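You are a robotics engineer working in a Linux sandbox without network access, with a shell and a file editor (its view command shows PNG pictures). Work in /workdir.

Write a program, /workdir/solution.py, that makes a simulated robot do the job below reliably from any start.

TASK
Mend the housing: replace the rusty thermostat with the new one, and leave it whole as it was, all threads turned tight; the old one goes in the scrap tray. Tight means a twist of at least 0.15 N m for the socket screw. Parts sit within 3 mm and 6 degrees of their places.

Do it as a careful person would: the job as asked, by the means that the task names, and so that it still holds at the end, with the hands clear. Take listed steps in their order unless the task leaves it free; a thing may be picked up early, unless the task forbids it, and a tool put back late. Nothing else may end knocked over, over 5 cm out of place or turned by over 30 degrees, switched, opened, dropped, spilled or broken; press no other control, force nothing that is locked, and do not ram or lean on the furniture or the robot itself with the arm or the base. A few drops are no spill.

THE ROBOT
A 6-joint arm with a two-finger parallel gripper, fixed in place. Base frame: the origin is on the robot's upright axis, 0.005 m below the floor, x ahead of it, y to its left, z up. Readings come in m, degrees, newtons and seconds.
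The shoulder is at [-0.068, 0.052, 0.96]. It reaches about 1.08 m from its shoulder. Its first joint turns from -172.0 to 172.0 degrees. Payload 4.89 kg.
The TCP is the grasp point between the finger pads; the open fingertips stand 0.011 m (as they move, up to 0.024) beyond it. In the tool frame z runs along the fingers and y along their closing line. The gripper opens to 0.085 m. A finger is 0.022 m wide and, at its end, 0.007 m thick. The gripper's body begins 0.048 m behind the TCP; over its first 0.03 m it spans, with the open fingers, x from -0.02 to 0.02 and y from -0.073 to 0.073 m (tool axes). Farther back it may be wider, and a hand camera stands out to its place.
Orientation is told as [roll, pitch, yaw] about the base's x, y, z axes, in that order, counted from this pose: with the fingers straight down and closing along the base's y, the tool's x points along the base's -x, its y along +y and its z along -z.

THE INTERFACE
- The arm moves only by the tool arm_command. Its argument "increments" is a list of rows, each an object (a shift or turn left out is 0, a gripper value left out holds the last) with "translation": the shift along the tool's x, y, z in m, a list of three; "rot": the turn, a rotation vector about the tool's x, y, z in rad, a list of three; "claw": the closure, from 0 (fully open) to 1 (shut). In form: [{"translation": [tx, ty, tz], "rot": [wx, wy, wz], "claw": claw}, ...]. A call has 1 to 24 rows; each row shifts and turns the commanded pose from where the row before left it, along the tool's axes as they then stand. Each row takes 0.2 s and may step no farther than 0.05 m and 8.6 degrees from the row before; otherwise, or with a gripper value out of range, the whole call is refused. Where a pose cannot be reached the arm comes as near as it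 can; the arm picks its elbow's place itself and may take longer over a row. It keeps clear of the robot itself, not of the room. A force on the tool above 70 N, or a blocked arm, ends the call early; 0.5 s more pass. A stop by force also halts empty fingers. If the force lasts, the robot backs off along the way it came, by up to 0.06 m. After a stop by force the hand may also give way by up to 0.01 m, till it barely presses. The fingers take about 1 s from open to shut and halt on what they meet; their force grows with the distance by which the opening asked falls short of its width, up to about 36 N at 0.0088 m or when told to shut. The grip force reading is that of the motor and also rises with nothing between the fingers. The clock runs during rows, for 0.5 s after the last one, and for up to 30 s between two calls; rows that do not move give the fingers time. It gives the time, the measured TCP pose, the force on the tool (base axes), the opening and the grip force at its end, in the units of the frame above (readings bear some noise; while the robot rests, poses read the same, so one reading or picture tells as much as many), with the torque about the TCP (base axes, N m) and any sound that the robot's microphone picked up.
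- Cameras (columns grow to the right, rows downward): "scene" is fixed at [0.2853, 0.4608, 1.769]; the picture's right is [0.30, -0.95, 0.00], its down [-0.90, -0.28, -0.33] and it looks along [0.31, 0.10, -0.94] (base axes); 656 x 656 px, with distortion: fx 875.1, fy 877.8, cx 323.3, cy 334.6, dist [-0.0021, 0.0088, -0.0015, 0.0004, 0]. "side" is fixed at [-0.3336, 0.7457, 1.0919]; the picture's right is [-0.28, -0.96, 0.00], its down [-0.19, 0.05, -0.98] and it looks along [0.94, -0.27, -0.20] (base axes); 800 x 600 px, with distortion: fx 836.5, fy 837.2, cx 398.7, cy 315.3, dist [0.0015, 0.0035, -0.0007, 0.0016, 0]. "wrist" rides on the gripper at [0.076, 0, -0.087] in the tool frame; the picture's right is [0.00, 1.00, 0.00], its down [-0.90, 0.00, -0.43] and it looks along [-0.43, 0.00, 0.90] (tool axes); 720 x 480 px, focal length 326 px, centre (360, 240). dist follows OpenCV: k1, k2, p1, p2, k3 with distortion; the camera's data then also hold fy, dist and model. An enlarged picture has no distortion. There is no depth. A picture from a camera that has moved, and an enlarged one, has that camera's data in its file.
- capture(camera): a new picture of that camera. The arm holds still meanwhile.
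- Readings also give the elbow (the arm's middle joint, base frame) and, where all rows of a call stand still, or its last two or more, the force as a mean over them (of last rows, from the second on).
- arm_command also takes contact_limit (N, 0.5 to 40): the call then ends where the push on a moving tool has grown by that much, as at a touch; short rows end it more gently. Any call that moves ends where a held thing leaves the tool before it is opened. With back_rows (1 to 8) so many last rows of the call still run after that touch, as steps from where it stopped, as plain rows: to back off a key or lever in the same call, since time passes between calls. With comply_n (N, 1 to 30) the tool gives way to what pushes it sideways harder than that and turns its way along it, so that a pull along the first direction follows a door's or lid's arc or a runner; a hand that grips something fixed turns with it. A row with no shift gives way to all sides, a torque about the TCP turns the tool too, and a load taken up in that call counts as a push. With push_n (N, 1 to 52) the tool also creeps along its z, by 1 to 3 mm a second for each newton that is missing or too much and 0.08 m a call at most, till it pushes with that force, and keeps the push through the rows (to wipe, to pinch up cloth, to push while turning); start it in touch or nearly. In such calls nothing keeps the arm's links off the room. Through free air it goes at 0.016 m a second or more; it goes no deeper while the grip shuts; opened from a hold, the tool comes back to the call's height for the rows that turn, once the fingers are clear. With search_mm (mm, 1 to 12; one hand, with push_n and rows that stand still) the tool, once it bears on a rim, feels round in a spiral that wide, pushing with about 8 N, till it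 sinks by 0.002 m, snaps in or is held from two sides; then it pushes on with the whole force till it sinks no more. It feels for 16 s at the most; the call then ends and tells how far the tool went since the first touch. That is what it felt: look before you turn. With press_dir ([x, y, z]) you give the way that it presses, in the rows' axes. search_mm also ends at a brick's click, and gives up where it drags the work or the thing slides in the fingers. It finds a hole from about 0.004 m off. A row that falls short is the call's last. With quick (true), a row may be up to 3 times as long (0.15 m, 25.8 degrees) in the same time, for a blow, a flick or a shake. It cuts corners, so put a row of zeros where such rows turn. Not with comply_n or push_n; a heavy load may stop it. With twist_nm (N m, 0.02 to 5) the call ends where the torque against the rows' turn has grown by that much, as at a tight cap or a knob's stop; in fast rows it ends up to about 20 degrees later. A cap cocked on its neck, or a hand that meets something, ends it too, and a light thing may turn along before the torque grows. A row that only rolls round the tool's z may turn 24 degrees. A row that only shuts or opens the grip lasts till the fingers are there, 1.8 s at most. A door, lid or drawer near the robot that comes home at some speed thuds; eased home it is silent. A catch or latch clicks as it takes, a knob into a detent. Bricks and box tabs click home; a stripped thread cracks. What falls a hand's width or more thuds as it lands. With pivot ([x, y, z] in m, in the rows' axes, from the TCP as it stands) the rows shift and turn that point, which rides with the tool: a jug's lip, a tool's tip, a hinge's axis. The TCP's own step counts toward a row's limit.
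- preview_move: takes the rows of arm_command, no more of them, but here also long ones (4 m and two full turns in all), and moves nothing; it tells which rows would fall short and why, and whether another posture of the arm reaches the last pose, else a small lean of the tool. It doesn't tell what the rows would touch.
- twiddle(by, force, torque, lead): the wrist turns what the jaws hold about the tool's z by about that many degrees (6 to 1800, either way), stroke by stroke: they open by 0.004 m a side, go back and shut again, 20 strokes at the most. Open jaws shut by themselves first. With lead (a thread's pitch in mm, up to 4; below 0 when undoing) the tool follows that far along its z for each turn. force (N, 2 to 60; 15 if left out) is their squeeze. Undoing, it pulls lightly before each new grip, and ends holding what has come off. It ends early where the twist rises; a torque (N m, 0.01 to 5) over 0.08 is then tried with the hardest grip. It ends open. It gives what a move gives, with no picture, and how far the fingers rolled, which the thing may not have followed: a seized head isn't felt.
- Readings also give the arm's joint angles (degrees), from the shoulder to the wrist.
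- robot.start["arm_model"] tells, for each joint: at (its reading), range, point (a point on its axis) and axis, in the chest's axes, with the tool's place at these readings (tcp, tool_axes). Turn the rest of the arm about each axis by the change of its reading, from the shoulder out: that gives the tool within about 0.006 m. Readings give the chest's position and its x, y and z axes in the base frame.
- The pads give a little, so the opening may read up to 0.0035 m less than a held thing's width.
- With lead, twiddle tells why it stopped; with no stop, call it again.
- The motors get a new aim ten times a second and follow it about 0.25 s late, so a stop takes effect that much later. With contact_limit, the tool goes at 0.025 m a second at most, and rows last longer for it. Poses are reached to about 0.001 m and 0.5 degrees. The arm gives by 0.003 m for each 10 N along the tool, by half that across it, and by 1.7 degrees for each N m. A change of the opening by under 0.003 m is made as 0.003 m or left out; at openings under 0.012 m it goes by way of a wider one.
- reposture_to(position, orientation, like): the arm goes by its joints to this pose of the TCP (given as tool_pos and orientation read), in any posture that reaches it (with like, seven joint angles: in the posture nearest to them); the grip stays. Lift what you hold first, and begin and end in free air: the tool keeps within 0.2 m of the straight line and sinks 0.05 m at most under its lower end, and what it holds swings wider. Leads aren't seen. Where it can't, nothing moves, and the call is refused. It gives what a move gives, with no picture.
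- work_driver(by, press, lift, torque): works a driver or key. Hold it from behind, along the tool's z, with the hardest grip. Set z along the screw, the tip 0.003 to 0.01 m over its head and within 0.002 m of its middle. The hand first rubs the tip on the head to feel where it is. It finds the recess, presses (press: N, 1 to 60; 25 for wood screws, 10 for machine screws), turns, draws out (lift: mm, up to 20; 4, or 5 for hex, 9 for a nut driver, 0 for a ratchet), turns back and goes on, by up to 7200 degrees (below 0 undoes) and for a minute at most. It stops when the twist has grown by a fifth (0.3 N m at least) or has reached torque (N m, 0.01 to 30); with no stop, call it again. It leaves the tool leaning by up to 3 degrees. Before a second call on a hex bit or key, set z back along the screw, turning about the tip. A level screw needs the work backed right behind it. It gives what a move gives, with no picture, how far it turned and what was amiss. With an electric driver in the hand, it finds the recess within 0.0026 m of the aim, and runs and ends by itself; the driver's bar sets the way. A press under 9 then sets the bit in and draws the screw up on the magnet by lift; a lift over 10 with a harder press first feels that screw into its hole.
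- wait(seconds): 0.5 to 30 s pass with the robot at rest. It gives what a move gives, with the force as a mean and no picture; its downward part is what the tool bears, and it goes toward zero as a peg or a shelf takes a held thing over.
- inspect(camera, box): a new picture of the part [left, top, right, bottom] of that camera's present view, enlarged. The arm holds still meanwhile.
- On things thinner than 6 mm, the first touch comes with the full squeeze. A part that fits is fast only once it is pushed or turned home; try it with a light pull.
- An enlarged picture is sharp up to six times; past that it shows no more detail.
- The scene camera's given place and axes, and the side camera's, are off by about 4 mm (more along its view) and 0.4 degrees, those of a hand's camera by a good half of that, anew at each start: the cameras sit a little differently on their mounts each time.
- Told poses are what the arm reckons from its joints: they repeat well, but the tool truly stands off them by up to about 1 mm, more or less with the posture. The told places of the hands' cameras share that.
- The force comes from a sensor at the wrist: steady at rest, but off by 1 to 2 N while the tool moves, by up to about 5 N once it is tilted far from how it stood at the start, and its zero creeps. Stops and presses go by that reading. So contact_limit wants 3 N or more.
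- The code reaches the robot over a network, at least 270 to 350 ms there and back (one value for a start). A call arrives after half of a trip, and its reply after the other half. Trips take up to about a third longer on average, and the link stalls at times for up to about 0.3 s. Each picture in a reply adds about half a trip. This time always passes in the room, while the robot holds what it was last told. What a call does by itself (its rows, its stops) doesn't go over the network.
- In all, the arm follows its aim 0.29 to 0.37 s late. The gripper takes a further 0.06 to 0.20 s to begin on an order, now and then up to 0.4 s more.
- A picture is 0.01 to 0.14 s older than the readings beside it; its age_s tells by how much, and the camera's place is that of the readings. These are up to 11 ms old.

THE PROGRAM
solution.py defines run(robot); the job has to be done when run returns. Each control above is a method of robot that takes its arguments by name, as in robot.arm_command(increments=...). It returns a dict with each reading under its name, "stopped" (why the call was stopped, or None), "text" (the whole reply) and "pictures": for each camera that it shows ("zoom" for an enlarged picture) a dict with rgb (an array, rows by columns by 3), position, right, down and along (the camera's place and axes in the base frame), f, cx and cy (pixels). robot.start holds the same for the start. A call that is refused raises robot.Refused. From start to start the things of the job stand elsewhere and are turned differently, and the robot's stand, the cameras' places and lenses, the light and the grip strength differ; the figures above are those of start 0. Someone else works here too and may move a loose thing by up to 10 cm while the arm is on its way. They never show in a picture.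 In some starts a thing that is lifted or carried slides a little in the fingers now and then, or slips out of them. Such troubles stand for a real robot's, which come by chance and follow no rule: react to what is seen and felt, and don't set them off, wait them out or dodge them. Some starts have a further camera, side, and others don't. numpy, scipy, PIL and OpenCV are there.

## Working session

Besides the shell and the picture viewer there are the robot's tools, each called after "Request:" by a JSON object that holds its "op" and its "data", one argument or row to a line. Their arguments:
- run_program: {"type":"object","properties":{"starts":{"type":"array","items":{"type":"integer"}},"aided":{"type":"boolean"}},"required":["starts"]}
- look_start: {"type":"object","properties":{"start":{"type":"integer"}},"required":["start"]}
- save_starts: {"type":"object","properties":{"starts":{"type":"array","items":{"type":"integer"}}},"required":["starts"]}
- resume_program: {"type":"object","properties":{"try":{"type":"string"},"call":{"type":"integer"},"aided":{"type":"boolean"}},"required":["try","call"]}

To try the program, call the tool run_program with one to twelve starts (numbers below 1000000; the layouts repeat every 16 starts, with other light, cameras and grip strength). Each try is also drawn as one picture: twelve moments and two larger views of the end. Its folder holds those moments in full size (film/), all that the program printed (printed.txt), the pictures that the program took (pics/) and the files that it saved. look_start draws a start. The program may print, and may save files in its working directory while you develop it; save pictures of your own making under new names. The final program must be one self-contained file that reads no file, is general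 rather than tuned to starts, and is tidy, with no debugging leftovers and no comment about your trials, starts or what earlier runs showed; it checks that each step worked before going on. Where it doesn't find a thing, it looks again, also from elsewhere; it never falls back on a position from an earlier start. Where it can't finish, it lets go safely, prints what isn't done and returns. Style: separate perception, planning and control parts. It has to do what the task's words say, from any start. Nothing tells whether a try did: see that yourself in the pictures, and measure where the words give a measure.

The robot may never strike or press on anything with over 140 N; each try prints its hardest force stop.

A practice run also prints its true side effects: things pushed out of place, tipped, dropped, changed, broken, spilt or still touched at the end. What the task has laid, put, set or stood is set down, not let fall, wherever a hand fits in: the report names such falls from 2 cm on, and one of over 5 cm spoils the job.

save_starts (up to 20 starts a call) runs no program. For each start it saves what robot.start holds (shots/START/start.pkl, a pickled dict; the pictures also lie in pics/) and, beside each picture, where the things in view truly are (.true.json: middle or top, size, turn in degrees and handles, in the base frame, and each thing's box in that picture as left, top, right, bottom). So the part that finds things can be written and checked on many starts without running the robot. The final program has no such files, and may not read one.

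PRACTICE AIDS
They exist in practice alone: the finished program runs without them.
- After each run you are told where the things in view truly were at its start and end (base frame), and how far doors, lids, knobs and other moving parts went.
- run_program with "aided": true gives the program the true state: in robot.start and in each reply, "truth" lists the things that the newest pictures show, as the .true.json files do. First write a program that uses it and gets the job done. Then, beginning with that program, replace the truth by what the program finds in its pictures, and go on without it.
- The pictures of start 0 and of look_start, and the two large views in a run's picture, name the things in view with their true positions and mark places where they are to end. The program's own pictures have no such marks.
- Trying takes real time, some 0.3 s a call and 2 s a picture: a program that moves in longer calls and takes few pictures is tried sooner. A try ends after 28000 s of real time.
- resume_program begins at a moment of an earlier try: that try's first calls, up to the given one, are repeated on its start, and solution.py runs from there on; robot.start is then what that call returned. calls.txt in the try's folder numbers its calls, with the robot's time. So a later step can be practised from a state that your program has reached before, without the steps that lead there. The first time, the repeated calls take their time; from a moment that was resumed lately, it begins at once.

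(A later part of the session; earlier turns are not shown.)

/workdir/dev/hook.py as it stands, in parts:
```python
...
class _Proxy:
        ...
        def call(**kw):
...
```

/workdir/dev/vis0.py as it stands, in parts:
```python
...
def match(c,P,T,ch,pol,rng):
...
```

```bash
cd /workdir && sed -n 420,530p src/10_perception.py; cat dev/hook.py dev/x_fumble.py dev/x_limit.py dev/build.py dev/ed.py; cat dev/rec.sh dev/sum.sh; ls dev runs
```

```text
        shown = after.shows(grid)
        total, seen = total + shown * after.at("change", grid), seen + shown
    return peaks(grid, total / seen - 0.5 * housing.local(grid)[..., 2], 0.15, 0.02 + size / 2, count)


def hidden_by(solid, points, eye, growth):
    """Which of the points a convex solid, grown by a little, hides from the eye."""
    slope = (eye - points) @ solid.equations[:, :3].T
    crossing = (growth - points @ solid.equations[:, :3].T - solid.equations[:, 3]) / (slope + 1e-12)
    return np.where(slope < 0, crossing, 0).max(1) < np.where(slope < 0, 1, crossing).min(1)


def body_edges(body, eye, fineness=24):
    """The outlines and rims of a body as an eye on any side of it sees them."""
    turn = Rotation.align_vectors([UP], [eye])[0]
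    spacing = body.height / fineness
    curves = [(None, *arc((x, 0, z), radius, "", 0, int(6.3 * radius / spacing))[:2]) for x, z, radius in body.rims]
    for solid in body.solids:
        seen = turn.apply(solid.points - eye)
        order = cv2.convexHull((seen[:, :2] / -seen[:, 2:]).astype(np.float32), returnPoints=False)[:, 0]
        order = np.append(order, order[0])
        run = np.append(0, np.cumsum(np.linalg.norm(np.diff(seen[order, :2], axis=0), axis=1)))
        before, middle, after = (
            np.column_stack([np.interp(np.arange(0, run[-1], spacing) + k * spacing, run, values, period=run[-1])
                             for values in solid.points[order].T]) for k in (-0.3, 0, 0.3))
        curves.append((solid, middle, (after - before) / spacing))
    points, tangents = (np.concatenate([curve[k] for curve in curves]) for k in (1, 2))
    hidden = np.zeros(len(points), bool)
    for solid in body.solids:
        growth = [-0.0003 if owner in (None, solid) else 0.0002 for owner, curve, _ in curves for _ in curve]
        hidden |= hidden_by(solid, points, eye, np.array(growth)[:, None])
    return [Edge(points[~hidden], tangents[~hidden], "light red", 0)]


def edge_maps(view):
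    """For each of twelve directions across, how well each pixel lies near an edge of the picture."""
    level = np.log(view.colours + 25)
    dx, dy = (cv2.Sobel(level, -1, *order) / 8 for order in ((1, 0), (0, 1)))
    doubled = ((dx + 1j * dy) ** 2).sum(-1)
    strength = np.clip(np.sqrt(np.abs(doubled)) / 0.08, 0, 1)
    maps = [strength * np.cos(np.angle(doubled) / 2 - angle) ** 8 for angle in np.arange(12) * np.pi / 12]
    maps = np.array([cv2.GaussianBlur(cv2.dilate(each.astype(np.float32), np.ones((3, 3))), (0, 0), 1) for each in maps])
    return maps - 0.5 * maps.mean(0)


def body_guesses(views, body, near):
    """Poses of a body with its middle near a point, the ones that best match the pictures' edges first."""
    lattice = np.arange(-0.55, 0.56, 0.05) * body.height
    centres = near + np.stack(np.meshgrid(lattice, lattice, lattice), -1).reshape(-1, 3)
    pad = 100
    maps = [np.pad(edge_maps(view), ((0, 0), (pad, pad), (pad, pad))) for view in views]
    cells = [np.clip(np.round(view.project(centres)), 0, view.size - 1).astype(int) for view in views]

    def likeness(view, pose, layers):
        edge, = body_edges(body, pose.local(view.pose.position), 14)
        pixels = view.project(pose(edge.points))
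        along = view.project(pose(edge.points + 1e-4 * edge.tangents)) - pixels
        ways = np.round(np.arctan2(along[:, 1], along[:, 0]) * 12 / np.pi + 6).astype(int) % 12
        shifts = np.clip(np.round(pixels - view.project(near)).astype(int) + pad, 0, 2 * pad)
        return sum(layers[way, y:y + view.size[1], x:x + view.size[0]] for way, (x, y) in zip(ways, shifts)) / (len(ways) + 20)

    guesses = []
    for tilt, roll in itertools.product(range(0, 181, 15), [0] if body.is_round else range(0, 180, 15)):
        for bearing in np.linspace(0, 360, round(24 * np.sin(np.radians(tilt))) or 1, endpoint=False):
            turned = lying(body, (0, 0, 0), bearing, tilt, roll)
            score = sum(likeness(view, turned.shifted(near), layers)[cell[:, 1], cell[:, 0]]
                        for view, layers, cell in zip(views, maps, cells))
            guesses.append((score.max(), turned.shifted(centres[score.argmax()])))
    return [pose for _, pose in sorted(guesses, key=lambda guess: -guess[0])]


def lying(body, middle, bearing, tilt, roll):
    """The pose of a body whose axis is tilted toward a bearing."""
    turn = Rotation.from_euler("ZYZ", (bearing, tilt, roll), degrees=True)
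    return Pose(middle, turn.as_matrix()) @ Pose(-body.height / 2 * UP)


def find_body(views, body, near, levels):
    """The pose of a body near a point, however it lies.  levels: heights of flat tops that it may rest on."""
    rough = [view.coarser(near, body.height / 100 + 0.00025) for view in views]
    fine = [view.coarser(near, body.height / 200 + 0.00016) for view in views]
    middle = Pose(body.height / 2 * UP)

    def refined(pose, pictures, reaches, freedom=1.0):
        def arrange(change):
            centre = Pose(pose(middle.position))
            return centre @ Pose.nudge(change[:3], change[3:]) @ centre.inverse() @ pose

        sightings = [(view, body_edges(body, pose.local(view.pose.position))) for view in pictures]
        return fit_edges(sightings, arrange, (0.003, 0.003, 0.003 * freedom, 8 * freedom, 8 * freedom, 8), reaches)

    fit = max((refined(refined(pose, rough, (5, 3)).pose, fine, (5, 4)) for pose in body_guesses(rough, body, near)[:16]),
              key=lambda fit: fit.support)
    for rest, level in itertools.product((0, body.toppled), levels):
        hinge = np.cross(UP, fit.pose.rotation[:, 2])
        turn = Pose.nudge(turn=hinge / (np.linalg.norm(hinge) + 1e-9) * (rest - fit.pose.tilt))
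        resting = Pose(fit.pose(middle.position), turn.rotation @ fit.pose.rotation) @ middle.inverse()
        sunk = level - resting(corners_of(body.solids))[:, 2].min()
        if abs(rest - fit.pose.tilt) * body.height < 0.6 and abs(sunk) < 0.004:
            settled = refined(resting.shifted(sunk * UP), fine, (10, 6), 0.002)
            if settled.support > 0.45 * fit.support:
                return Fit(settled.pose, fit.support)
    return fit


# ---------------- development hook ----------------
import pickle as _pk, traceback as _tb
np.set_printoptions(precision=2, suppress=True, linewidth=200)
_LOG = None
_JOB = [None]
def note(*a):
    print(*a, file=_LOG, flush=True)
class _Proxy:
    def __init__(s, r):
        s._r = r; s.start = r.start; s.Refused = r.Refused; s.n = 0; s.seen = {}
    def __getattr__(s, name):
        def call(**kw):
            s.n += 1
            o = getattr(s._r, name)(**kw)
            H = _JOB[0].housing if _JOB[0] is not None and _JOB[0].housing is not None else Pose()
            k = {a: (len(b) if a == 'increments' else b) for a, b in kw.items()}
            if 'tool_pos' in o:
                p = H.inverse() @ Pose(o['tool_pos'], Rotation.from_euler('xyz', o['orientation'], degrees=True).as_matrix())
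                extra = [f'{a}={o[a]}' for a in o if 'sound' in a or 'heard' in a]
                note(f"{s.n} t={o['time_s']} {name[:3]} {list(k.values())} p={p.position*1000} y={p.yaw:.1f} tl={p.tilt:.1f} F={np.array(o.get('mean force', o['force']))@H.rotation} T={np.array(o['ft_torque'])@H.rotation} w={o['gripper_width']*1000:.1f} g={o['gripper_force']}", (o['stopped'] or '')[:170], *extra)
                if name not in ('arm_command', 'wait') or 'short' in o['text']: note('   TEXT', o['text'].split('chest axes')[-1].split('\n', 1)[-1])
            else:
                note(s.n, name, k, o['text'][:200].replace('\n', ' ') if 'preview' in name and 'fall short' in o['text'] else '')
            if name in ('capture', 'inspect') and _JOB[0] is not None:
                a = _JOB[0].arm
                pic = list(o['pictures'].values())[0]
                _pk.dump(dict(n=s.n, pos=np.array(pic['position']), f=pic['f'], cx=pic['cx'], age=pic.get('age_s'), H=(H.position, H.rotation), hand=(a.pose.position, a.pose.rotation), err=(a.mount_error.position, a.mount_error.rotation), w=a.opening, truth=o.get('truth'), stack=[f.name for f in _tb.extract_stack()[:-1]][-7:]), open('views.pkl', 'ab'))
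            lines = []
            for t in o.get('truth') or []:
                if 'centre' in t: lines.append((t['name'], tuple(t['centre']), t.get('yaw'), t.get('tilt'), tuple(t.get('foot_top_z', ()))))
            for l in lines:
                if l not in s.seen.get(l[0], []):
                    note('      *', l[0], H.local(l[1]) * 1000, 'yaw', None if l[2] is None else round(wrapped(l[2] - H.yaw)), 'tilt', l[3], (np.array(l[4]) - H.position[2]) * 1000)
            for l in lines: s.seen[l[0]] = [m for m in lines if m[0] == l[0]]
            return o
        return call
_run = run
_plan = Job.plan
_init = Job.__init__
def _init2(self, robot):
    _init(self, robot); _JOB[0] = self
Job.__init__ = _init2
def _state(job):
    def enc(v):
        if isinstance(v, Part): return ('PART', v.name)
        if isinstance(v, Pose): return ('POSE', v.position.tolist(), v.rotation.tolist())
        if isinstance(v, list): return [enc(x) for x in v]
        if isinstance(v, dict): return {k: enc(x) for k, x in v.items()}
        if isinstance(v, np.ndarray): return v.tolist()
        if isinstance(v, np.floating): return float(v)
        return v
    return dict(job={k: enc(v) for k, v in vars(job).items() if k not in ('arm', 'robot', 'rounds', 'loose')}, arm={k: enc(v) for k, v in vars(job.arm).items() if k not in ('robot', 'reading', 'lens')})
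RESUME = None
def _plan2(self):
    steps = _plan(self)
    if RESUME:
        def dec(v):
            if isinstance(v, tuple) and v and v[0] == 'POSE': return Pose(v[1], v[2])
            if isinstance(v, tuple) and v and v[0] == 'PART': return [p for p in (KEY, OUTLET, OLD, NEW, *SCREWS.values()) if p.name == v[1]][0]
            if isinstance(v, list): return [dec(x) for x in v]
            if isinstance(v, dict): return {k: dec(x) for k, x in v.items()}
            return v
        for k, v in RESUME['job'].items(): setattr(self, k, dec(v))
        for k, v in RESUME['arm'].items(): setattr(self.arm, k, dec(v))
        steps = steps[RESUME['index']:RESUME.get('stop')]
    def wrap(i, name, f):
        def g():
            note('=====', i, name)
            print(repr(dict(_state(self), index=i, name=name, call=self.arm.robot.n)), file=open('states.txt', 'a'))
            f()
        return name, g
    return [wrap(i + (RESUME['index'] if RESUME else 0), *s) for i, s in enumerate(steps)]
Job.plan = _plan2
def run(robot):
    global _LOG
    _LOG = open('log.txt', 'w')
    _run(_Proxy(robot))
# practice only: open the fingers once in some carries, to exercise the recovery
FUMBLE = globals().get('FUMBLE', 0.6)
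MODES = globals().get('MODES', ['lift', 'route', 'route', 'lower'])
_fol = Arm.follow
_fum = dict(rng=None, plan={})
def _follow(self, steps, **kw):
    job = _JOB[0]
    names = [f.name for f in _tb.extract_stack()]
    if job is not None and job.carried and 'persist' in names and not {'locate', 'free_hand'} & set(names) and len(steps) > 2:
        if _fum['rng'] is None: _fum['rng'] = np.random.default_rng(int(abs(job.housing.position[0]) * 1e7))
        rng = _fum['rng']
        key = (job.carried.name, names[names.index('persist') + 2])
        if key not in _fum['plan']:
            p = FUMBLE.get(job.carried.name.split()[-1], 0) if isinstance(FUMBLE, dict) else FUMBLE
            _fum['plan'][key] = MODES[rng.integers(len(MODES))] if rng.random() < p else None
        mode = 'lift' if 'lift' in names else 'lower' if 'lower' in names else 'route' if 'hover' in names else ''
        if _fum['plan'][key] == mode:
            _fum['plan'][key] = None
            k = rng.integers(1, len(steps)) if mode != 'lower' else rng.integers(1, max(2, len(steps) // 2))
            steps = (steps + steps[-1:] * 3)[:k + 2]
            steps[k] = Step(steps[k].pose, job.carried.width + 0.012)
            try: _fol(self, steps)
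            except Dropped: pass
            note('FUMBLE', mode, job.carried.name, job.housing.local((self.pose @ job.held).position) * 1000)
            try: _fol(self, [Step(self.aim.shifted(0.02 * i * UP)) for i in (0, 1, 2)])
            except Dropped: pass
            raise Dropped('fumbled')
    return _fol(self, steps, **kw)
Arm.follow = _follow
_search0 = Job.search
_lost = [0]
def _search(self, part, views):
    try: return _search0(self, part, views)
    except Trouble:
        _lost[0] += 1
        if _lost[0] > 1: raise RuntimeError('lost twice')
        raise
Job.search = _search
import glob,sys,re
src=''.join(open(f).read() for f in sorted(glob.glob('/workdir/src/*.py')))
if len(sys.argv)==1:
    src=''.join(l for l in src.splitlines(True) if not re.match(r'\s*note\(',l))
open('/workdir/solution.py','w').write(src+''.join(open(f).read() for f in sys.argv[1:]))
def sub(p,a,b,n=1):
    s=open(p).read(); assert s.count(a)==n,(p,a,s.count(a)); open(p,'w').write(s.replace(a,b))
def between(p,a,b,new):
    s=open(p).read(); i=s.index(a); j=s.index(b,i) if b else len(s); open(p,'w').write(s[:i]+new+s[j:])
J='src/40_job.py'; P='src/20_planning.py'; C='src/30_control.py'; V='src/10_perception.py'; H='src/00_head.py'
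#!/bin/bash
# compact story of the recoveries
for r in "$@"; do echo "--- $r"; grep -E "^(=====|[A-Z]{4,})" runs/$r/log.txt | grep -vE "${SKIP:-^(HELD|LIFT|TIGHT)}" | sed -E 's/^FOUND.* (0\.[0-2][0-9]?|0\.3[0-2]?)$/f/; s/^FOUND [a-z ]*\[[^]]*\]/F/; s/^SEEN [a-z ]*\[[^]]*\] [^ ]*/S/; s/^LOWER [a-z ]*/L /; s/^(PINCH [^ ]*) \[[^]]*\]/\1/; s/ +/ /g; s/\[ /[/; s/^===== ([0-9]+).*/#\1/; s/ thermostat//; s/ screw//; s/hex //; /^(F |FUMBLE)/s/\.[0-9]*([] ])/\1/g' | tr '\n' '|'; echo; done
#!/bin/bash
for r in "$@"; do echo "--- $r"; grep -E "^(=====|[A-Z]{4,})" runs/$r/log.txt | grep -vE "${SKIP:-^HELD}" | sed -E 's/ +/ /g; s/^===== ([0-9]+).*/#\1/; s/ thermostat//; s/ screw//; s/hex //' | tr '\n' '|'; echo; done
dev:
base.py
build.py
calib.pkl
ed.py
geom.py
geom2.py
geom3.py
hook.py
lib.py
mont.py
rec.sh
sec.sh
showfall.py
sum.sh
t1.py
t2.py
t_chg.py
t_fall.py
t_feas.py
t_land.py
t_out.py
t_out2.py
t_out3.py
vis0.py
x_drops.py
x_fumble.py
x_limit.py
x_screws.py
x_seat.py
x_track.py
xp.py

runs:
002_start0
003_start0
004_start0
005_start0
006_start0
007_start0
008_start0
009_start0
010_start0
011_start0
012_start0
012_start17
012_start18
012_start19
012_start20
012_start21
012_start22
012_start23
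012_start25
012_start26
012_start29
012_start30
013_start0
013_start17
013_start18
013_start19
014_start18
015_start0
015_start17
015_start19
015_start36
016_start0
017_start34
017_start37
017_start38
017_start39
017_start40
017_start41
017_start42
017_start43
017_start44
017_start45
017_start46
017_start47
018_start18
018_start20
018_start21
018_start22
018_start23
018_start25
018_start26
018_start29
018_start30
018_start40
019_start17
020_start20
020_start25
020_start37
021_start20
021_start25
021_start37
021_start38
022_start19
022_start36
022_start39
022_start43
022_start48
022_start49
022_start50
022_start51
022_start52
022_start53
022_start54
022_start55
023_start21
023_start22
023_start43
023_start48
023_start52
023_start54
024_start43
025_start17
025_start18
025_start21
025_start23
025_start26
025_start29
```

```bash
cd /workdir && cat dev/lib.py | head -60; for r in runs/017_* runs/022_* runs/025_*; do echo -n "$r: "; grep -E "^\s+\* (new|scrap|tray)" $r/log.txt | sed -E 's/ +/ /g; s/yaw.*//' | awk '{k=$2 $3; if(!(k in s)){s[k]=1; printf "%s;", $0}}'; echo; done
```

```text
import glob,pickle,json,time,sys,os
exec(''.join(open(f).read() for f in sorted(glob.glob('/workdir/src/*.py'))))
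np.set_printoptions(precision=2,suppress=True,linewidth=170)
def picf(f):
    f=f[:-4] if f.endswith('.png') else f
    p=json.load(open(f+'.json')); p['rgb']=cv2.imread(f+'.png')[...,::-1].copy(); return p
def pk(d,n): return pickle.load(open(f'{d}/{n}.pkl','rb'))
def draw(pic,view,pts,col=(0,255,0),im=None):
    im=pic['rgb'][...,::-1].copy() if im is None else im
    for p in view.project(pts):
        if abs(p).max()<5000: cv2.circle(im,tuple(np.round(p).astype(int)),1,col,-1)
    return im
def mont(ims,cols,out='/workdir/pics/m.png',w=640):
    ims=[cv2.resize(i,(w,int(i.shape[0]*w/i.shape[1]))) for i in ims]; h=max(i.shape[0] for i in ims)
    ims=[np.pad(i,((0,h-i.shape[0]),(0,0),(0,0))) for i in ims]
    while len(ims)%cols: ims.append(ims[0]*0)
    cv2.imwrite(out,np.vstack([np.hstack(ims[i:i+cols]) for i in range(0,len(ims),cols)]))
def views(run):
    """the pictures of a run with the state at which they were taken"""
    d='/workdir/runs/'+run; out=[]
    js=[(f[:-5],json.load(open(f))) for f in sorted(glob.glob(d+'/pics/*.json')) if 'true' not in f]
    with open(d+'/views.pkl','rb') as f:
        while True:
            try: v=pickle.load(f)
            except EOFError: break
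            m=[n for n,j in js if np.allclose(j['position'],v['pos'],atol=1e-6) and j['f']==v['f'] and j['cx']==v['cx'] and j.get('age_s')==v['age']]
            if not m: continue
            v['file']=m[-1]; v['run']=run
            for k in('H','hand','err'): v[k]=Pose(*v[k])
            out.append(v)
    return out
def vw(v):
    p=picf(v['file']); w=View(p) if v['file'].endswith(('scene','side')) else View(p,v['err'],v['hand'],v['w']); w.pic=p; return w
def lab(v,im=None):
    im=cv2.imread(v['file']+'.png') if im is None else im
    cv2.putText(im,f"{v['run']} {v['n']}",(4,16),0,0.55,(0,255,255),1); return im
def drops(pattern='018_*'):
    """deliberate drops: before, after and close views with the truth"""
    import re
    out=[]
    for d in sorted(glob.glob('/workdir/runs/'+pattern)):
        vs=views(os.path.basename(d)); n=0
        for l in open(d+'/log.txt'):
            m=re.match(r'(\d+) ',l)
            if m: n=int(m.group(1))
            if l.startswith('FELL'):
                name=l[5:l.index('[')].strip(); x=[float(t) for t in re.findall(r'-?\d+\.?\d*(?:e[-+]\d+)?',l)]
                pre=[v for v in vs if v['n']<n]; close=[v for v in vs if n<v['n']<=n+12 and '_close' in v['stack']]
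                out.append(dict(run=os.path.basename(d),name=name,at=np.array(x[:2])/1000,c=np.array(x[2:5])/1000,tilt=x[5],H=pre[-1]['H'],before=[v for v in pre if '_before' in v['stack']][-3:],after=[v for v in pre if '_after' in v['stack']][-3:],close=close))
    return [o for o in out if o['c'][2]>-0.1]
def searches(pattern):
    """every close look of a search: part, point, views, truth of the things of that kind"""
    import re
    out=[]
    for d in sorted(glob.glob('/workdir/runs/'+pattern)):
        run=os.path.basename(d); cache=f'/tmp/srch_{run}.pkl'
        if os.path.exists(cache): out+=pickle.load(open(cache,'rb')); continue
        vs=views(run); n=0; res=[]
        for l in open(d+'/log.txt'):
            m=re.match(r'(\d+) ',l)
runs/017_start34:  * new thermostat [395. 596. 764.] ; * scrap tray [-256.05 5.78 22.2 ] ;
runs/017_start37:  * new thermostat [553. 582. 772.] ; * scrap tray [-173.83 36.59 13.34] ;
runs/017_start38:  * new thermostat [449. 563. 760.] ; * scrap tray [-230.45 12.88 21.72] ;
runs/017_start39:  * new thermostat [365. 740. 775.] ; * scrap tray [-231.94 71.13 22.94] ;
runs/017_start40:  * new thermostat [381. 559. 777.] ; * scrap tray [-225.56 -30.4 10.76] ;
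runs/017_start41:  * new thermostat [474. 558. 763.] ; * scrap tray [-173.15 19.21 19.81] ;
runs/017_start42:  * new thermostat [521. 447. 774.] ; * scrap tray [293. 691. 763.] ;
runs/017_start43:  * new thermostat [345. 570. 760.] ; * scrap tray [182. 867. 749.] ;
runs/017_start44:  * new thermostat [665. 355. 762.] ; * scrap tray [-165.32 -93.34 21.77] ;
runs/017_start45:  * new thermostat [400. 702. 773.] ; * scrap tray [-219.61 -75.38 8.68] ;
runs/017_start46:  * new thermostat [347. 695. 760.] ; * scrap tray [-218.7 -94.93 13.09] ;
runs/017_start47:  * new thermostat [506. 451. 775.] ; * scrap tray [-205.77 -95.4 7.8 ] ;
runs/022_start19:  * new thermostat [545. 538. 767.] ; * scrap tray [387. 727. 756.] ;
runs/022_start36:  * new thermostat [495. 503. 763.] ; * scrap tray [-235.65 -45.94 10.28] ;
runs/022_start39:  * new thermostat [365. 740. 775.] ; * scrap tray [-231.94 71.13 22.94] ;
runs/022_start43:  * new thermostat [345. 570. 760.] ; * scrap tray [182. 867. 749.] ;
runs/022_start48:  * new thermostat [675. 446. 759.] ; * scrap tray [498. 706. 748.] ;
runs/022_start49:  * new thermostat [528. 585. 766.] ; * scrap tray [-202.12 -84.79 14.38] ;
runs/022_start50:  * new thermostat [395. 596. 773.] ; * scrap tray [-251.37 -5.15 6.59] ;
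runs/022_start51:  * new thermostat [544. 538. 777.] ; * scrap tray [-178. -76.09 14.04] ;
runs/022_start52:  * new thermostat [495. 503. 778.] ; * scrap tray [-245.44 -47.19 16.84] ;
runs/022_start53:  * new thermostat [553. 583. 775.] ; * scrap tray [-159.63 31.66 15.73] ;
runs/022_start54:  * new thermostat [449. 563. 778.] ; * scrap tray [-220.92 2.39 7.27] ;
runs/022_start55:  * new thermostat [365. 740. 761.] ; * scrap tray [-242.57 78.81 9.48] ;
runs/025_start17:  * new thermostat [528. 585. 765.] ; * scrap tray [-201.66 -82.41 15.62] ;
runs/025_start18:  * new thermostat [395. 596. 774.] ; * scrap tray [-244.09 -0.4 14.77] ;
runs/025_start21:  * new thermostat [553. 583. 775.] ; * scrap tray [-164.15 29.14 17.55] ;
runs/025_start23:  * new thermostat [365. 740. 767.] ; * scrap tray [-233.91 73.27 22.12] ;
runs/025_start26:  * new thermostat [521. 447. 773.] ; * scrap tray [-168.11 -68.39 17.36] ;
runs/025_start29:  * new thermostat [400. 702. 776.] ; * scrap tray [-226.28 -71.29 11.11] ;
```

```bash
cd /workdir && cat > /tmp/mv.py <<'E'
import re,glob,numpy as np
np.set_printoptions(precision=0,suppress=True)
for r in sorted(glob.glob('runs/012_*')+glob.glob('runs/017_*')+glob.glob('runs/022_*')+glob.glob('runs/025_*')):
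    last={}; out=[]; step=0; call=''; first={}
    for l in open(r+'/log.txt'):
        if l.startswith('====='): step=int(l.split()[1])
        m=re.match(r'(\d+) t=.* p=\[([^]]*)\]',l)
        if m: call=(m.group(1),np.array(m.group(2).split(),float))
        m=re.match(r'\s+\* (new thermostat|scrap tray|[a-z ]*outlet[a-z ]*) \[([^]]*)\]',l)
        if m and step>=1:
            p=np.array(m.group(2).split(),float); k=m.group(1)
            first.setdefault(k,p)
            if k in last and np.linalg.norm(p[:2]-last[k][:2])>8 and abs(p[2]-last[k][2])<2 and p[2]<40: out.append(f'{k[:5]} #{step} {last[k][:2]}->{p[:2]} hand{call[1]}')
            last[k]=p
    print(r[5:],first.get('new thermostat'),first.get('scrap tray'),*out[:3])
E
python3 /tmp/mv.py
```

```text
Traceback (most recent call last):
  File "/tmp/mv.py", line 5, in <module>
    for l in open(r+'/log.txt'):
             ~~~~^^^^^^^^^^^^^^
FileNotFoundError: [Errno 2] No such file or directory: 'runs/012_start0/log.txt'
```

```bash
cd /workdir && sed -i "s/^    last={}; out/    if not glob.glob(r+'\/log.txt'): continue\n    last={}; out/" /tmp/mv.py && python3 /tmp/mv.py
```

```text
017_start34 [ -10. -113.   28.] None
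017_start37 None None
017_start38 None None
017_start39 None None
017_start40 [ -20. -115.   29.] None
017_start41 [ 99. -99.  38.] None
017_start42 [ 158. -110.   38.] None
017_start43 None None
017_start44 [ 197. -127.   39.] None
017_start45 [ 28. -93.  30.] None
017_start46 [-29. -98.  29.] None
017_start47 [ 173. -126.   28.] None water #7 [  -2. -141.]->[ -50. -110.] hand[  -0. -139.  103.]
022_start19 [ 66. -87.  39.] None
022_start36 [  50. -101.   39.] None
022_start39 [-147.  -66.   28.] None
022_start43 [  59. -135.   28.] None
022_start48 [116. -72.  29.] None
022_start49 [ -61. -131.   29.] None
022_start50 [ -10. -113.   28.] None
022_start51 [ 68. -87.  30.] None
022_start52 None None
022_start53 [  51. -124.   28.] None new t #6 [  51. -124.]->[  75. -138.] hand[  1. -92.  88.]
022_start54 [ 129. -107.   39.] None
022_start55 [-209.  -59.   29.] None new t #6 [-209.  -59.]->[-237.  -56.] hand[-148.  -67.   87.]
025_start17 None None
025_start18 None None
025_start21 [  53. -122.   27.] None
025_start23 None None
025_start26 [  89. -107.   28.] None new t #20 [ -19. -167.]->[ -30. -173.] hand[  60. -160.   36.]
025_start29 None None
```

```bash
cd /workdir && cat dev/sec.sh; dev/rec.sh 025_start17 025_start26 | cut -c1-2500; grep -n "fall short" runs/025_start17/log.txt | head -20 | cut -c1-260
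```

```text
#!/bin/bash
# sec.sh rundir from to : log between section indices, compact
awk -v a="$2" -v b="$3" '/^=====/{s=$2} (s>=a && s<=b)' runs/$1/log.txt | sed -E 's/([0-9]\.[0-9])[0-9]([] ].*F=)/\1\2/; s/ +/ /g; s/\[ /[/g; s/ \]/]/g; s/stopped in row ([0-9]+): the force on the tool changed.*/TOUCH\1/'
--- 025_start17
S 1.0|L True 0.8|#20|S 0.54|TROUBLE a place is out of the arm's reach|L True -0.0|F [164 -155 5] 81 0.53|PINCH 0.013 45 hand 36 150 170 0|L True 0.2|F [198 -161 13] 0 0.85|S 0.88|L True 0.8|#21|S 0.54|FUMBLE [-85 -25]|TROUBLE fumbled|F [-138 -16 5] 81 0.51|PINCH 0.008 63 hand 18 22 45 0|TROUBLE a part slipped out of the fingers|F [-125 -0 5] 81 0.49|PINCH 0.013 72 hand 9 5 55 8|L True 0.9|F [150 -159 5] 81 0.49|PINCH 0.013 45 hand 36 179 184 0|L True -0.1|F [150 -161 13] 0 0.83|S 0.9|L True 0.3|#22|S 0.52|TROUBLE a place is out of the arm's reach|L True -0.4|F [180 -139 5] 81 0.55|PINCH 0.013 45 hand 36 179 163 0|TROUBLE a part slipped out of the fingers|F [205 -137 5] 81 0.53|PINCH 0.013 45 hand 36 9 157 0|L True 0.0|F [250 -140 13] 0 0.87|S 0.89|L True 0.4|#23|S 0.54|FUMBLE [91 26]|TROUBLE fumbled|f|F [103 21 5] 81 0.54|PINCH 0.013 90 hand 9 196 4 2|L True -0.4|F [169 -139 5] 81 0.53|PINCH 0.013 45 hand 36 175 161 0|TROUBLE a part slipped out of the fingers|F [150 -125 5] 81 0.47|PINCH 0.013 45 hand 36 156 156 0|L True -0.1|F [160 -148 13] 0 0.8|S 0.9|L True 0.5|
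--- 025_start26
S 0.93|L True 0.6|#20|S 0.56|FUMBLE [91 -14]|TROUBLE fumbled|F [108 -42 5] 81 0.5|PINCH 0.008 54 hand 27 78 61 0|L True 1.4|f|f|f|F [39 -152 5] 81 0.41|f|F [39 -152 5] 81 0.5|PINCH 0.013 45 hand 36 173 170 0|L True -0.4|f|f|f|F [151 -159 13] 0 0.84|S 0.87|L True 0.5|#21|S 0.56|FUMBLE [108 -38]|TROUBLE fumbled|F [113 -23 5] 81 0.56|PINCH 0.013 81 hand 0 115 53 0|F [110 -26 5] 81 0.56|PINCH 0.008 81 hand 0 115 61 0|F [108 -27 5] 81 0.53|PINCH 0.029 81 hand 0 27 47 4|L True 0.2|F [170 -136 5] 81 0.53|PINCH 0.013 45 hand 36 175 160 0|L True -0.1|F [150 -159 13] 0 0.83|S 0.81|L True 0.4|#22|S 0.52|FUMBLE [60 30]|TROUBLE fumbled|f|F [65 11 13] 81 0.49|PINCH 0.013 45 hand 36 119 38 0|L True 0.5|F [169 -139 13] 0 0.84|S 0.71|L True 0.5|#23|S 0.56|FUMBLE [115 -9]|TROUBLE fumbled|F [121 53 5] 81 0.54|PINCH 0.029 81 hand 3 -11 38 0|L True 1.1|F [169 -137 5] 81 0.57|PINCH 0.013 45 hand 36 169 164 0|L True -0.7|F [209 -139 13] 0 0.83|S 0.61|L True 0.5|
162:107 preview_move {'increments': 11} would fall short: row 1 (row 1: joint 3 at its end (1 is at the shoulder); short by 0.021 m and 0.0 degrees; another posture of the arm reaches the last pose)
164:108 preview_move {'increments': 23} would fall short: row 1, 2, 3 (row 1: joint 3 at its end (1 is at the shoulder); short by 0.021 m and 0.0 degrees; another posture of the arm reaches the last pose)
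165:109 preview_move {'increments': 12} would fall short: row 1 (row 1: joint 3 at its end (1 is at the shoulder); short by 0.021 m and 0.0 degrees; another posture of the arm reaches the last pose)
166:110 preview_move {'increments': 11} would fall short: row 1 (row 1: joint 3 at its end (1 is at the shoulder); short by 0.021 m and 0.0 degrees; another posture of the arm reaches the last pose)
167:111 preview_move {'increments': 12} would fall short: row 1 (row 1: joint 3 at its end (1 is at the shoulder); short by 0.021 m and 7.0 degrees; another posture of the arm reaches the last pose)
168:112 preview_move {'increments': 13} would fall short: row 1 (row 1: joint 3 at its end (1 is at the shoulder); short by 0.021 m and 0.0 degrees; another posture of the arm reaches the last pose)
169:113 preview_move {'increments': 10} would fall short: row 1 (row 1: joint 3 at its end (1 is at the shoulder); short by 0.021 m and 0.0 degrees; another posture of the arm reaches the last pose)
170:114 preview_move {'increments': 23} would fall short: row 1, 2, 3 (row 1: joint 3 at its end (1 is at the shoulder); short by 0.021 m and 0.0 degrees; another posture of the arm reaches the last pose)
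171:115 preview_move {'increments': 11} would fall short: row 1 (row 1: joint 3 at its end (1 is at the shoulder); short by 0.021 m and 0.0 degrees; another posture of the arm reaches the last pose)
172:116 preview_move {'increments': 12} would fall short: row 1 (row 1: joint 3 at its end (1 is at the shoulder); short by 0.021 m and 0.0 degrees; another posture of the arm reaches the last pose)
173:117 preview_move {'increments': 13} would fall short: row 1, 2 (row 1: joint 3 at its end (1 is at the shoulder); short by 0.021 m and 0.0 degrees; another posture of the arm reaches the last pose)
174:118 preview_move {'increments': 14} would fall short: row 1 (row 1: joint 3 at its end (1 is at the shoulder); short by 0.021 m and 0.0 degrees; another posture of the arm reaches the last pose)
175:119 preview_move {'increments': 9} would fall short: row 1 (row 1: joint 3 at its end (1 is at the shoulder); short by 0.021 m and 0.0 degrees; another posture of the arm reaches the last pose)
176:120 preview_move {'increments': 22} would fall short: row 1, 2, 3, 4 (row 1: joint 3 at its end (1 is at the shoulder); short by 0.021 m and 0.0 degrees; another posture of the arm reaches the last pose)
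177:121 preview_move {'increments': 11} would fall short: row 1 (row 1: joint 3 at its end (1 is at the shoulder); short by 0.021 m and 0.0 degrees; another posture of the arm reaches the last pose)
178:122 preview_move {'increments': 13} would fall short: row 1 (row 1: joint 3 at its end (1 is at the shoulder); short by 0.021 m and 0.0 degrees; another posture of the arm reaches the last pose)
179:123 preview_move {'increments': 13} would fall short: row 1 (row 1: joint 3 at its end (1 is at the shoulder); short by 0.021 m and 6.0 degrees; another posture of the arm reaches the last pose)
180:124 preview_move {'increments': 14} would fall short: row 1 (row 1: joint 3 at its end (1 is at the shoulder); short by 0.021 m and 0.0 degrees; another posture of the arm reaches the last pose)
181:125 preview_move {'increments': 8} would fall short: row 1 (row 1: joint 3 at its end (1 is at the shoulder); short by 0.021 m and 0.0 degrees; another posture of the arm reaches the last pose)
182:126 preview_move {'increments': 21} would fall short: row 1, 2, 3, 4, 5 (row 1: joint 3 at its end (1 is at the shoulder); short by 0.021 m and 0.0 degrees; another posture of the arm reaches the last pose)
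```

```bash
cd /workdir && cat dev/x_screws.py; sed -n 150,163p runs/025_start17/log.txt | cut -c1-330; sed -n 183,200p runs/025_start17/log.txt | cut -c1-200; for r in runs/02[2-5]_*; do echo -n "$r:$(grep -c 'fall short' $r/log.txt) "; done
```

```text
def _exp(job):
    arm = job.arm
    job.survey(); job.persist(job.turn_key); job.persist(lambda: job.remove_screw(1))
    rng = np.random.default_rng(int(abs(job.housing.position[0]) * 1e7))
    part = SCREWS[1]
    for i in range(4):
        note('=====', 20 + i, 'trial')
        state = {'go': True}
        def step():
            if state['go']:
                state['go'] = False
                job.take(part); job.lift(0.018)
                T = job.terrain(part)
                while True:
                    x, y = rng.uniform(0.05, 0.13) * rng.choice([1, 1, -1]), rng.uniform(-0.075, 0.04)
                    if T.headroom(job.housing([(x, y, 0.009)]), 0.009) > 0: break
                job.hover(job.at(x, y, 0.09, rng.uniform(0, 180)))
                pts = np.concatenate([hand_points(0.03), job.held(corners_of(part.body.solids))])
                goal = arm.aim @ Pose((0, 0, -0.03)) @ Pose.nudge(turn=(0, rng.choice([-22, 22]), 0)) @ Pose((0, 0, 0.03))
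                arm.move(goal); arm.move(goal.shifted((0.008 - T.headroom(goal(pts), 0.004)) * UP), stride=0.01)
                arm.set_fingers(0.028); arm.move(arm.aim.shifted(0.04 * UP))
                note('FUMBLE', np.array([x, y]) * 1000)
                raise Dropped('fumbled')
            return job.remove_screw(1)
        job.persist(step)
        print('ok', end=' ')
Job.plan = lambda self: [('exp', lambda: _exp(self))]
102 inspect {'camera': 'wrist', 'box': [307, 221, 411, 339]} 
HELD right screw [ 0.87  0.01 -1.69] [-0.04  0.17  0.04] 0.86
103 t=259.4 arm [1] p=[ 98.04   1.79 136.83] y=32.1 tl=0.1 F=[-0.11 -0.3  -0.3 ] T=[ 0.04 -0.    0.  ] w=11.2 g=39.1 
      * socket screw [ 98.16   1.95 103.63] yaw -178 tilt 0 [ 89.63 117.63]
104 inspect {'camera': 'wrist', 'box': [307, 221, 411, 338]} 
HELD right screw [ 0.56  0.13 -1.84] [-0.01  0.16  0.06] 0.87
105 t=262.4 arm [3] p=[105.79   5.38 135.03] y=32.1 tl=18.5 F=[-0.9  -0.82 -0.1 ] T=[ 0.1  -0.09  0.  ] w=11.2 g=39.5 
   TEXT : [[1.0, -0.0001, -0.0001], [0.0001, 1.0, -0.0001], [0.0001, 0.0001, 1.0]]
      * socket screw [ 96.93   0.37 103.63] yaw -179 tilt 19 [ 87.63 119.63]
TROUBLE a place is out of the arm's reach
106 t=264.9 arm [7, 10] p=[104.96   2.85 154.73] y=32.1 tl=18.4 F=[-0.6  -0.93 -0.3 ] T=[ 0.12 -0.06 -0.01] w=11.2 g=39.0 
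      * socket screw [ 96.49  -1.82 123.63] yaw -179 tilt 18 [107.63 139.63]
107 preview_move {'increments': 11} would fall short: row 1 (row 1: joint 3 at its end (1 is at the shoulder); short by 0.021 m and 0.0 degrees; another posture of the arm reaches the last pose)
      * socket screw [ 96.49  -1.82 122.63] yaw -179 tilt 18 [106.63 139.63]
127 preview_move {'increments': 10} would fall short: row 1 (row 1: joint 3 at its end (1 is at the shoulder); short by 0.021 m and 0.0 degrees; another posture of the arm reaches the last pose)
128 preview_move {'increments': 14} would fall short: row 1 (row 1: joint 3 at its end (1 is at the shoulder); short by 0.021 m and 0.0 degrees; another posture of the arm reaches the last pose)
129 preview_move {'increments': 13} would fall short: row 1 (row 1: joint 3 at its end (1 is at the shoulder); short by 0.021 m and 6.0 degrees; another posture of the arm reaches the last pose)
130 preview_move {'increments': 15} would fall short: row 1 (row 1: joint 3 at its end (1 is at the shoulder); short by 0.021 m and 0.0 degrees; another posture of the arm reaches the last pose)
131 preview_move {'increments': 9} would fall short: row 1 (row 1: joint 3 at its end (1 is at the shoulder); short by 0.021 m and 0.0 degrees; another posture of the arm reaches the last pose)
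132 preview_move {'increments': 22} would fall short: row 1, 2, 3, 4, 5, 6, 7, 8 (row 1: joint 3 at its end (1 is at the shoulder); short by 0.021 m and 0.0 degrees; another posture of the arm reaches
133 preview_move {'increments': 11} would fall short: row 1 (row 1: joint 3 at its end (1 is at the shoulder); short by 0.021 m and 0.0 degrees; another posture of the arm reaches the last pose)
134 preview_move {'increments': 14} would fall short: row 1 (row 1: joint 3 at its end (1 is at the shoulder); short by 0.021 m and 0.0 degrees; another posture of the arm reaches the last pose)
135 preview_move {'increments': 14} would fall short: row 1 (row 1: joint 3 at its end (1 is at the shoulder); short by 0.021 m and 0.0 degrees; another posture of the arm reaches the last pose)
136 preview_move {'increments': 16} would fall short: row 1 (row 1: joint 3 at its end (1 is at the shoulder); short by 0.021 m and 0.0 degrees; another posture of the arm reaches the last pose)
137 preview_move {'increments': 10} would fall short: row 1 (row 1: joint 3 at its end (1 is at the shoulder); short by 0.021 m and 0.0 degrees; another posture of the arm reaches the last pose)
138 preview_move {'increments': 23} would fall short: row 1, 2, 3, 4, 5, 6, 7, 8, 9, 10, 11 (row 1: joint 3 at its end (1 is at the shoulder); short by 0.021 m and 0.0 degrees; another posture of the 
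139 preview_move {'increments': 11} would fall short: row 1, 2 (row 1: joint 3 at its end (1 is at the shoulder); short by 0.021 m and 0.0 degrees; another posture of the arm reaches the last pose)
140 preview_move {'increments': 15} would fall short: row 1 (row 1: joint 3 at its end (1 is at the shoulder); short by 0.021 m and 0.0 degrees; another posture of the arm reaches the last pose)
141 preview_move {'increments': 14} 
142 preview_move {'increments': 13} 
143 t=284.4 arm [24] p=[ 163.55 -142.12   54.83] y=162.0 tl=32.2 F=[-2.34 -0.07 -0.9 ] T=[ 0.02 -0.23 -0.03] w=11.2 g=38.3 
      * socket screw [ 145.87 -136.81   27.63] yaw -52 tilt 32 [10.63 43.63]
runs/022_start19:0 runs/022_start36:0 runs/022_start39:59 runs/022_start43:0 runs/022_start48:0 runs/022_start49:0 runs/022_start50:0 runs/022_start51:0 runs/022_start52:5 runs/022_start53:5 runs/022_start54:0 runs/022_start55:11 runs/023_start21:0 runs/023_start22:217 runs/023_start43:133 runs/023_start48:90 runs/023_start52:0 runs/023_start54:0 runs/024_start43:0 runs/025_start17:60 runs/025_start18:35 runs/025_start21:594 runs/025_start23:63 runs/025_start26:0 runs/025_start29:69 
```

```bash
cd /workdir && dev/rec.sh 025_start21 | cut -c1-1500; grep "fall short" runs/025_start21/log.txt | sed -E 's/^[0-9]+ preview_move //; s/[0-9.]+/N/g; s/(N, )+//g' | sort | uniq -c | sort -rn | head -5 | cut -c1-250; grep -n "fall short" runs/025_start21/log.txt | awk 'NR%60==5' | cut -c1-220
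```

```text
--- 025_start21
S 1.0|L True 0.5|#20|S 0.55|TROUBLE a place is out of the arm's reach|L True -0.4|F [177 -148 5] 81 0.57|PINCH 0.013 45 hand 36 164 165 0|L True 0.5|F [219 -160 13] 0 0.85|S 0.69|TROUBLE a part slipped out of the fingers|F [177 -90 14 ] 0 0.85|S 0.82|L True 0.9|#21|S 0.56|FUMBLE [-84 -40]|TROUBLE fumbled|F [-45 -21 13] 81 0.5|PINCH 0.013 45 hand 36 28 8 0|L True 0.4|F [-170 -141 13] 0 0.85|S 0.68|L True 0.9|#22|S 0.55|TROUBLE a place is out of the arm's reach|f|F [0 -33 -32] 81 0.66|f|F [61 11 103] 143 0.41|F [44 23 23] 68 0.6|TROUBLE the right lies where the hand cannot get at it|f|F [5 -30 -34] 81 0.65|F [45 14 30] 22 0.71|PINCH 0.008 36 hand 31 -129 7 3|TROUBLE a place is out of the arm's reach|f|F [81 26 22 ] 0 0.85|S 0.87|L True 0.8|#23|S 0.56|FUMBLE [76 -73]|TROUBLE fumbled|F [61 -75 5] 81 0.5|PINCH 0.013 81 hand 15 41 2 0|f|f|F [61 -75 5] 81 0.52|NUDGE [24.25 -14. 0. ] 0 105|f|f|F [75 -84 5] 81 0.47|NUDGE [13.86 -8. 0. ] 22 15|f|f|F [75 -84 5] 81 0.47|PINCH 0.013 81 hand 0 50 4 0|L True -0.3|f|f|f|F [190 -139 5] 81 0.52|PINCH 0.013 45 hand 36 167 157 0|L True 0.2|f|f|F [188 -139 13] 0 0.86|S 0.69|L True 0.6|
    557 {'increments': N} would fall short: row N (row N: joint N at its end (N is at the shoulder); short by N m and N degrees; another posture of the arm reaches the last pose)
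     11 {'increments': N} would fall short: row N (row N: joint N at its end (N is at the shoulder); short by N m and N degrees; no clear posture reaches the last pose from here; it does with the tool t
     11 {'increments': N} would fall short: row N (row N: joint N at its end (N is at the shoulder); short by N m and N degrees; no clear posture reaches the last pose from here)
      5 {'increments': N} would fall short: row N (row N: joint N at its end (N is at the shoulder); short by N m and N degrees; no clear posture reaches t
      3 {'increments': N} would fall short: row N (row N: joint N at its end (N is at the shoulder); short by N m and N degrees; no clear posture reaches the last pose from here; it d
165:110 preview_move {'increments': 22} would fall short: row 1 (row 1: joint 3 at its end (1 is at the shoulder); short by 0.02 m and 0.0 degrees; another posture of the arm reaches the last pose)
593:435 preview_move {'increments': 13} would fall short: row 2 (row 2: joint 3 at its end (1 is at the shoulder); short by 0.011 m and 0.0 degrees; another posture of the arm reaches the last pose)
659:500 preview_move {'increments': 13} would fall short: row 2 (row 2: joint 3 at its end (1 is at the shoulder); short by 0.011 m and 0.0 degrees; another posture of the arm reaches the last pose)
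725:565 preview_move {'increments': 13} would fall short: row 2 (row 2: joint 3 at its end (1 is at the shoulder); short by 0.011 m and 0.0 degrees; another posture of the arm reaches the last pose)
791:630 preview_move {'increments': 13} would fall short: row 2 (row 2: joint 3 at its end (1 is at the shoulder); short by 0.011 m and 0.0 degrees; another posture of the arm reaches the last pose)
857:695 preview_move {'increments': 13} would fall short: row 2 (row 2: joint 3 at its end (1 is at the shoulder); short by 0.011 m and 0.0 degrees; another posture of the arm reaches the last pose)
923:760 preview_move {'increments': 12} would fall short: row 2, 3, 4, 5, 6, 7, 8, 9, 10, 11, 12 (row 2: joint 3 at its end (1 is at the shoulder); short by 0.011 m and 0.0 degrees; no clear posture reaches the last pose
988:824 preview_move {'increments': 6} would fall short: row 2 (row 2: joint 3 at its end (1 is at the shoulder); short by 0.011 m and 0.0 degrees; another posture of the arm reaches the last pose)
1054:889 preview_move {'increments': 6} would fall short: row 2 (row 2: joint 3 at its end (1 is at the shoulder); short by 0.011 m and 0.0 degrees; another posture of the arm reaches the last pose)
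1120:954 preview_move {'increments': 6} would fall short: row 2 (row 2: joint 3 at its end (1 is at the shoulder); short by 0.011 m and 0.0 degrees; another posture of the arm reaches the last pose)
```

```bash
cd /workdir && grep -n -E "^(58[3-9]|59[0-2]) " -A1 runs/025_start17/log.txt | cut -c1-330; grep -h -E "force on the tool (rose|was|above|exce)|above 70|blocked" runs/0{17,18,2}*/log.txt | cut -c1-300 | head -20
```

```text
772:583 preview_move {'increments': 5} 
773:584 t=1018.5 arm [3] p=[ 250.63 -139.95  175.63] y=174.7 tl=0.1 F=[0.51 0.49 0.7 ] T=[-0.08  0.1   0.01] w=20.4 g=0.1 
774:585 t=1020.6 arm [6] p=[ 250.55 -139.89   58.63] y=174.8 tl=0.1 F=[0.37 0.47 1.4 ] T=[-0.09  0.08  0.02] w=20.4 g=0.0 
775:586 inspect {'camera': 'wrist', 'box': [320, 219, 397, 313]} 
776-SEEN right screw [-0.08  0.04 -0.16] -0.2 0.89
777:587 t=1023.6 arm [7, 4.0] p=[ 250.5  -140.11   45.23] y=174.8 tl=0.1 F=[0.11 0.3  0.9 ] T=[-0.05  0.03  0.03] w=20.4 g=0.0 
778:588 t=1024.8 arm [3] p=[ 250.46 -140.33   46.43] y=174.8 tl=0.1 F=[ 0.01 -0.36  3.39] T=[-0.07  0.09  0.02] w=11.5 g=38.5 stopped in row 1: the force on the tool passed its limit at 70 N (the readings are from after the stop); the commanded pose is now the measured one
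779-      * socket screw [ 249.62 -140.43   13.63] yaw -156 tilt 0 [-0.37 27.63]
780:589 t=1026.8 arm [5, 10] p=[ 250.46 -140.33   60.13] y=174.8 tl=0.1 F=[0.23 0.46 0.7 ] T=[-0.07  0.04  0.  ] w=11.5 g=38.7 
781-      * socket screw [ 249.62 -140.43   26.63] yaw -156 tilt 0 [12.63 41.63]
782:590 preview_move {'increments': 12} 
783-      * socket screw [ 249.62 -140.43   26.63] yaw -156 tilt 0 [12.63 40.63]
784:591 t=1033.1 arm [24] p=[177.32  15.25  81.63] y=0.1 tl=0.1 F=[0.48 0.13 0.4 ] T=[-0.06  0.07  0.  ] w=11.5 g=38.2 
785-      * socket screw [177.04  15.21  48.63] yaw 29 tilt 0 [34.63 62.63]
786:592 inspect {'camera': 'wrist', 'box': [310, 224, 405, 337]} 
787-      * socket screw [177.04  15.21  48.63] yaw 30 tilt 0 [34.63 62.63]
```

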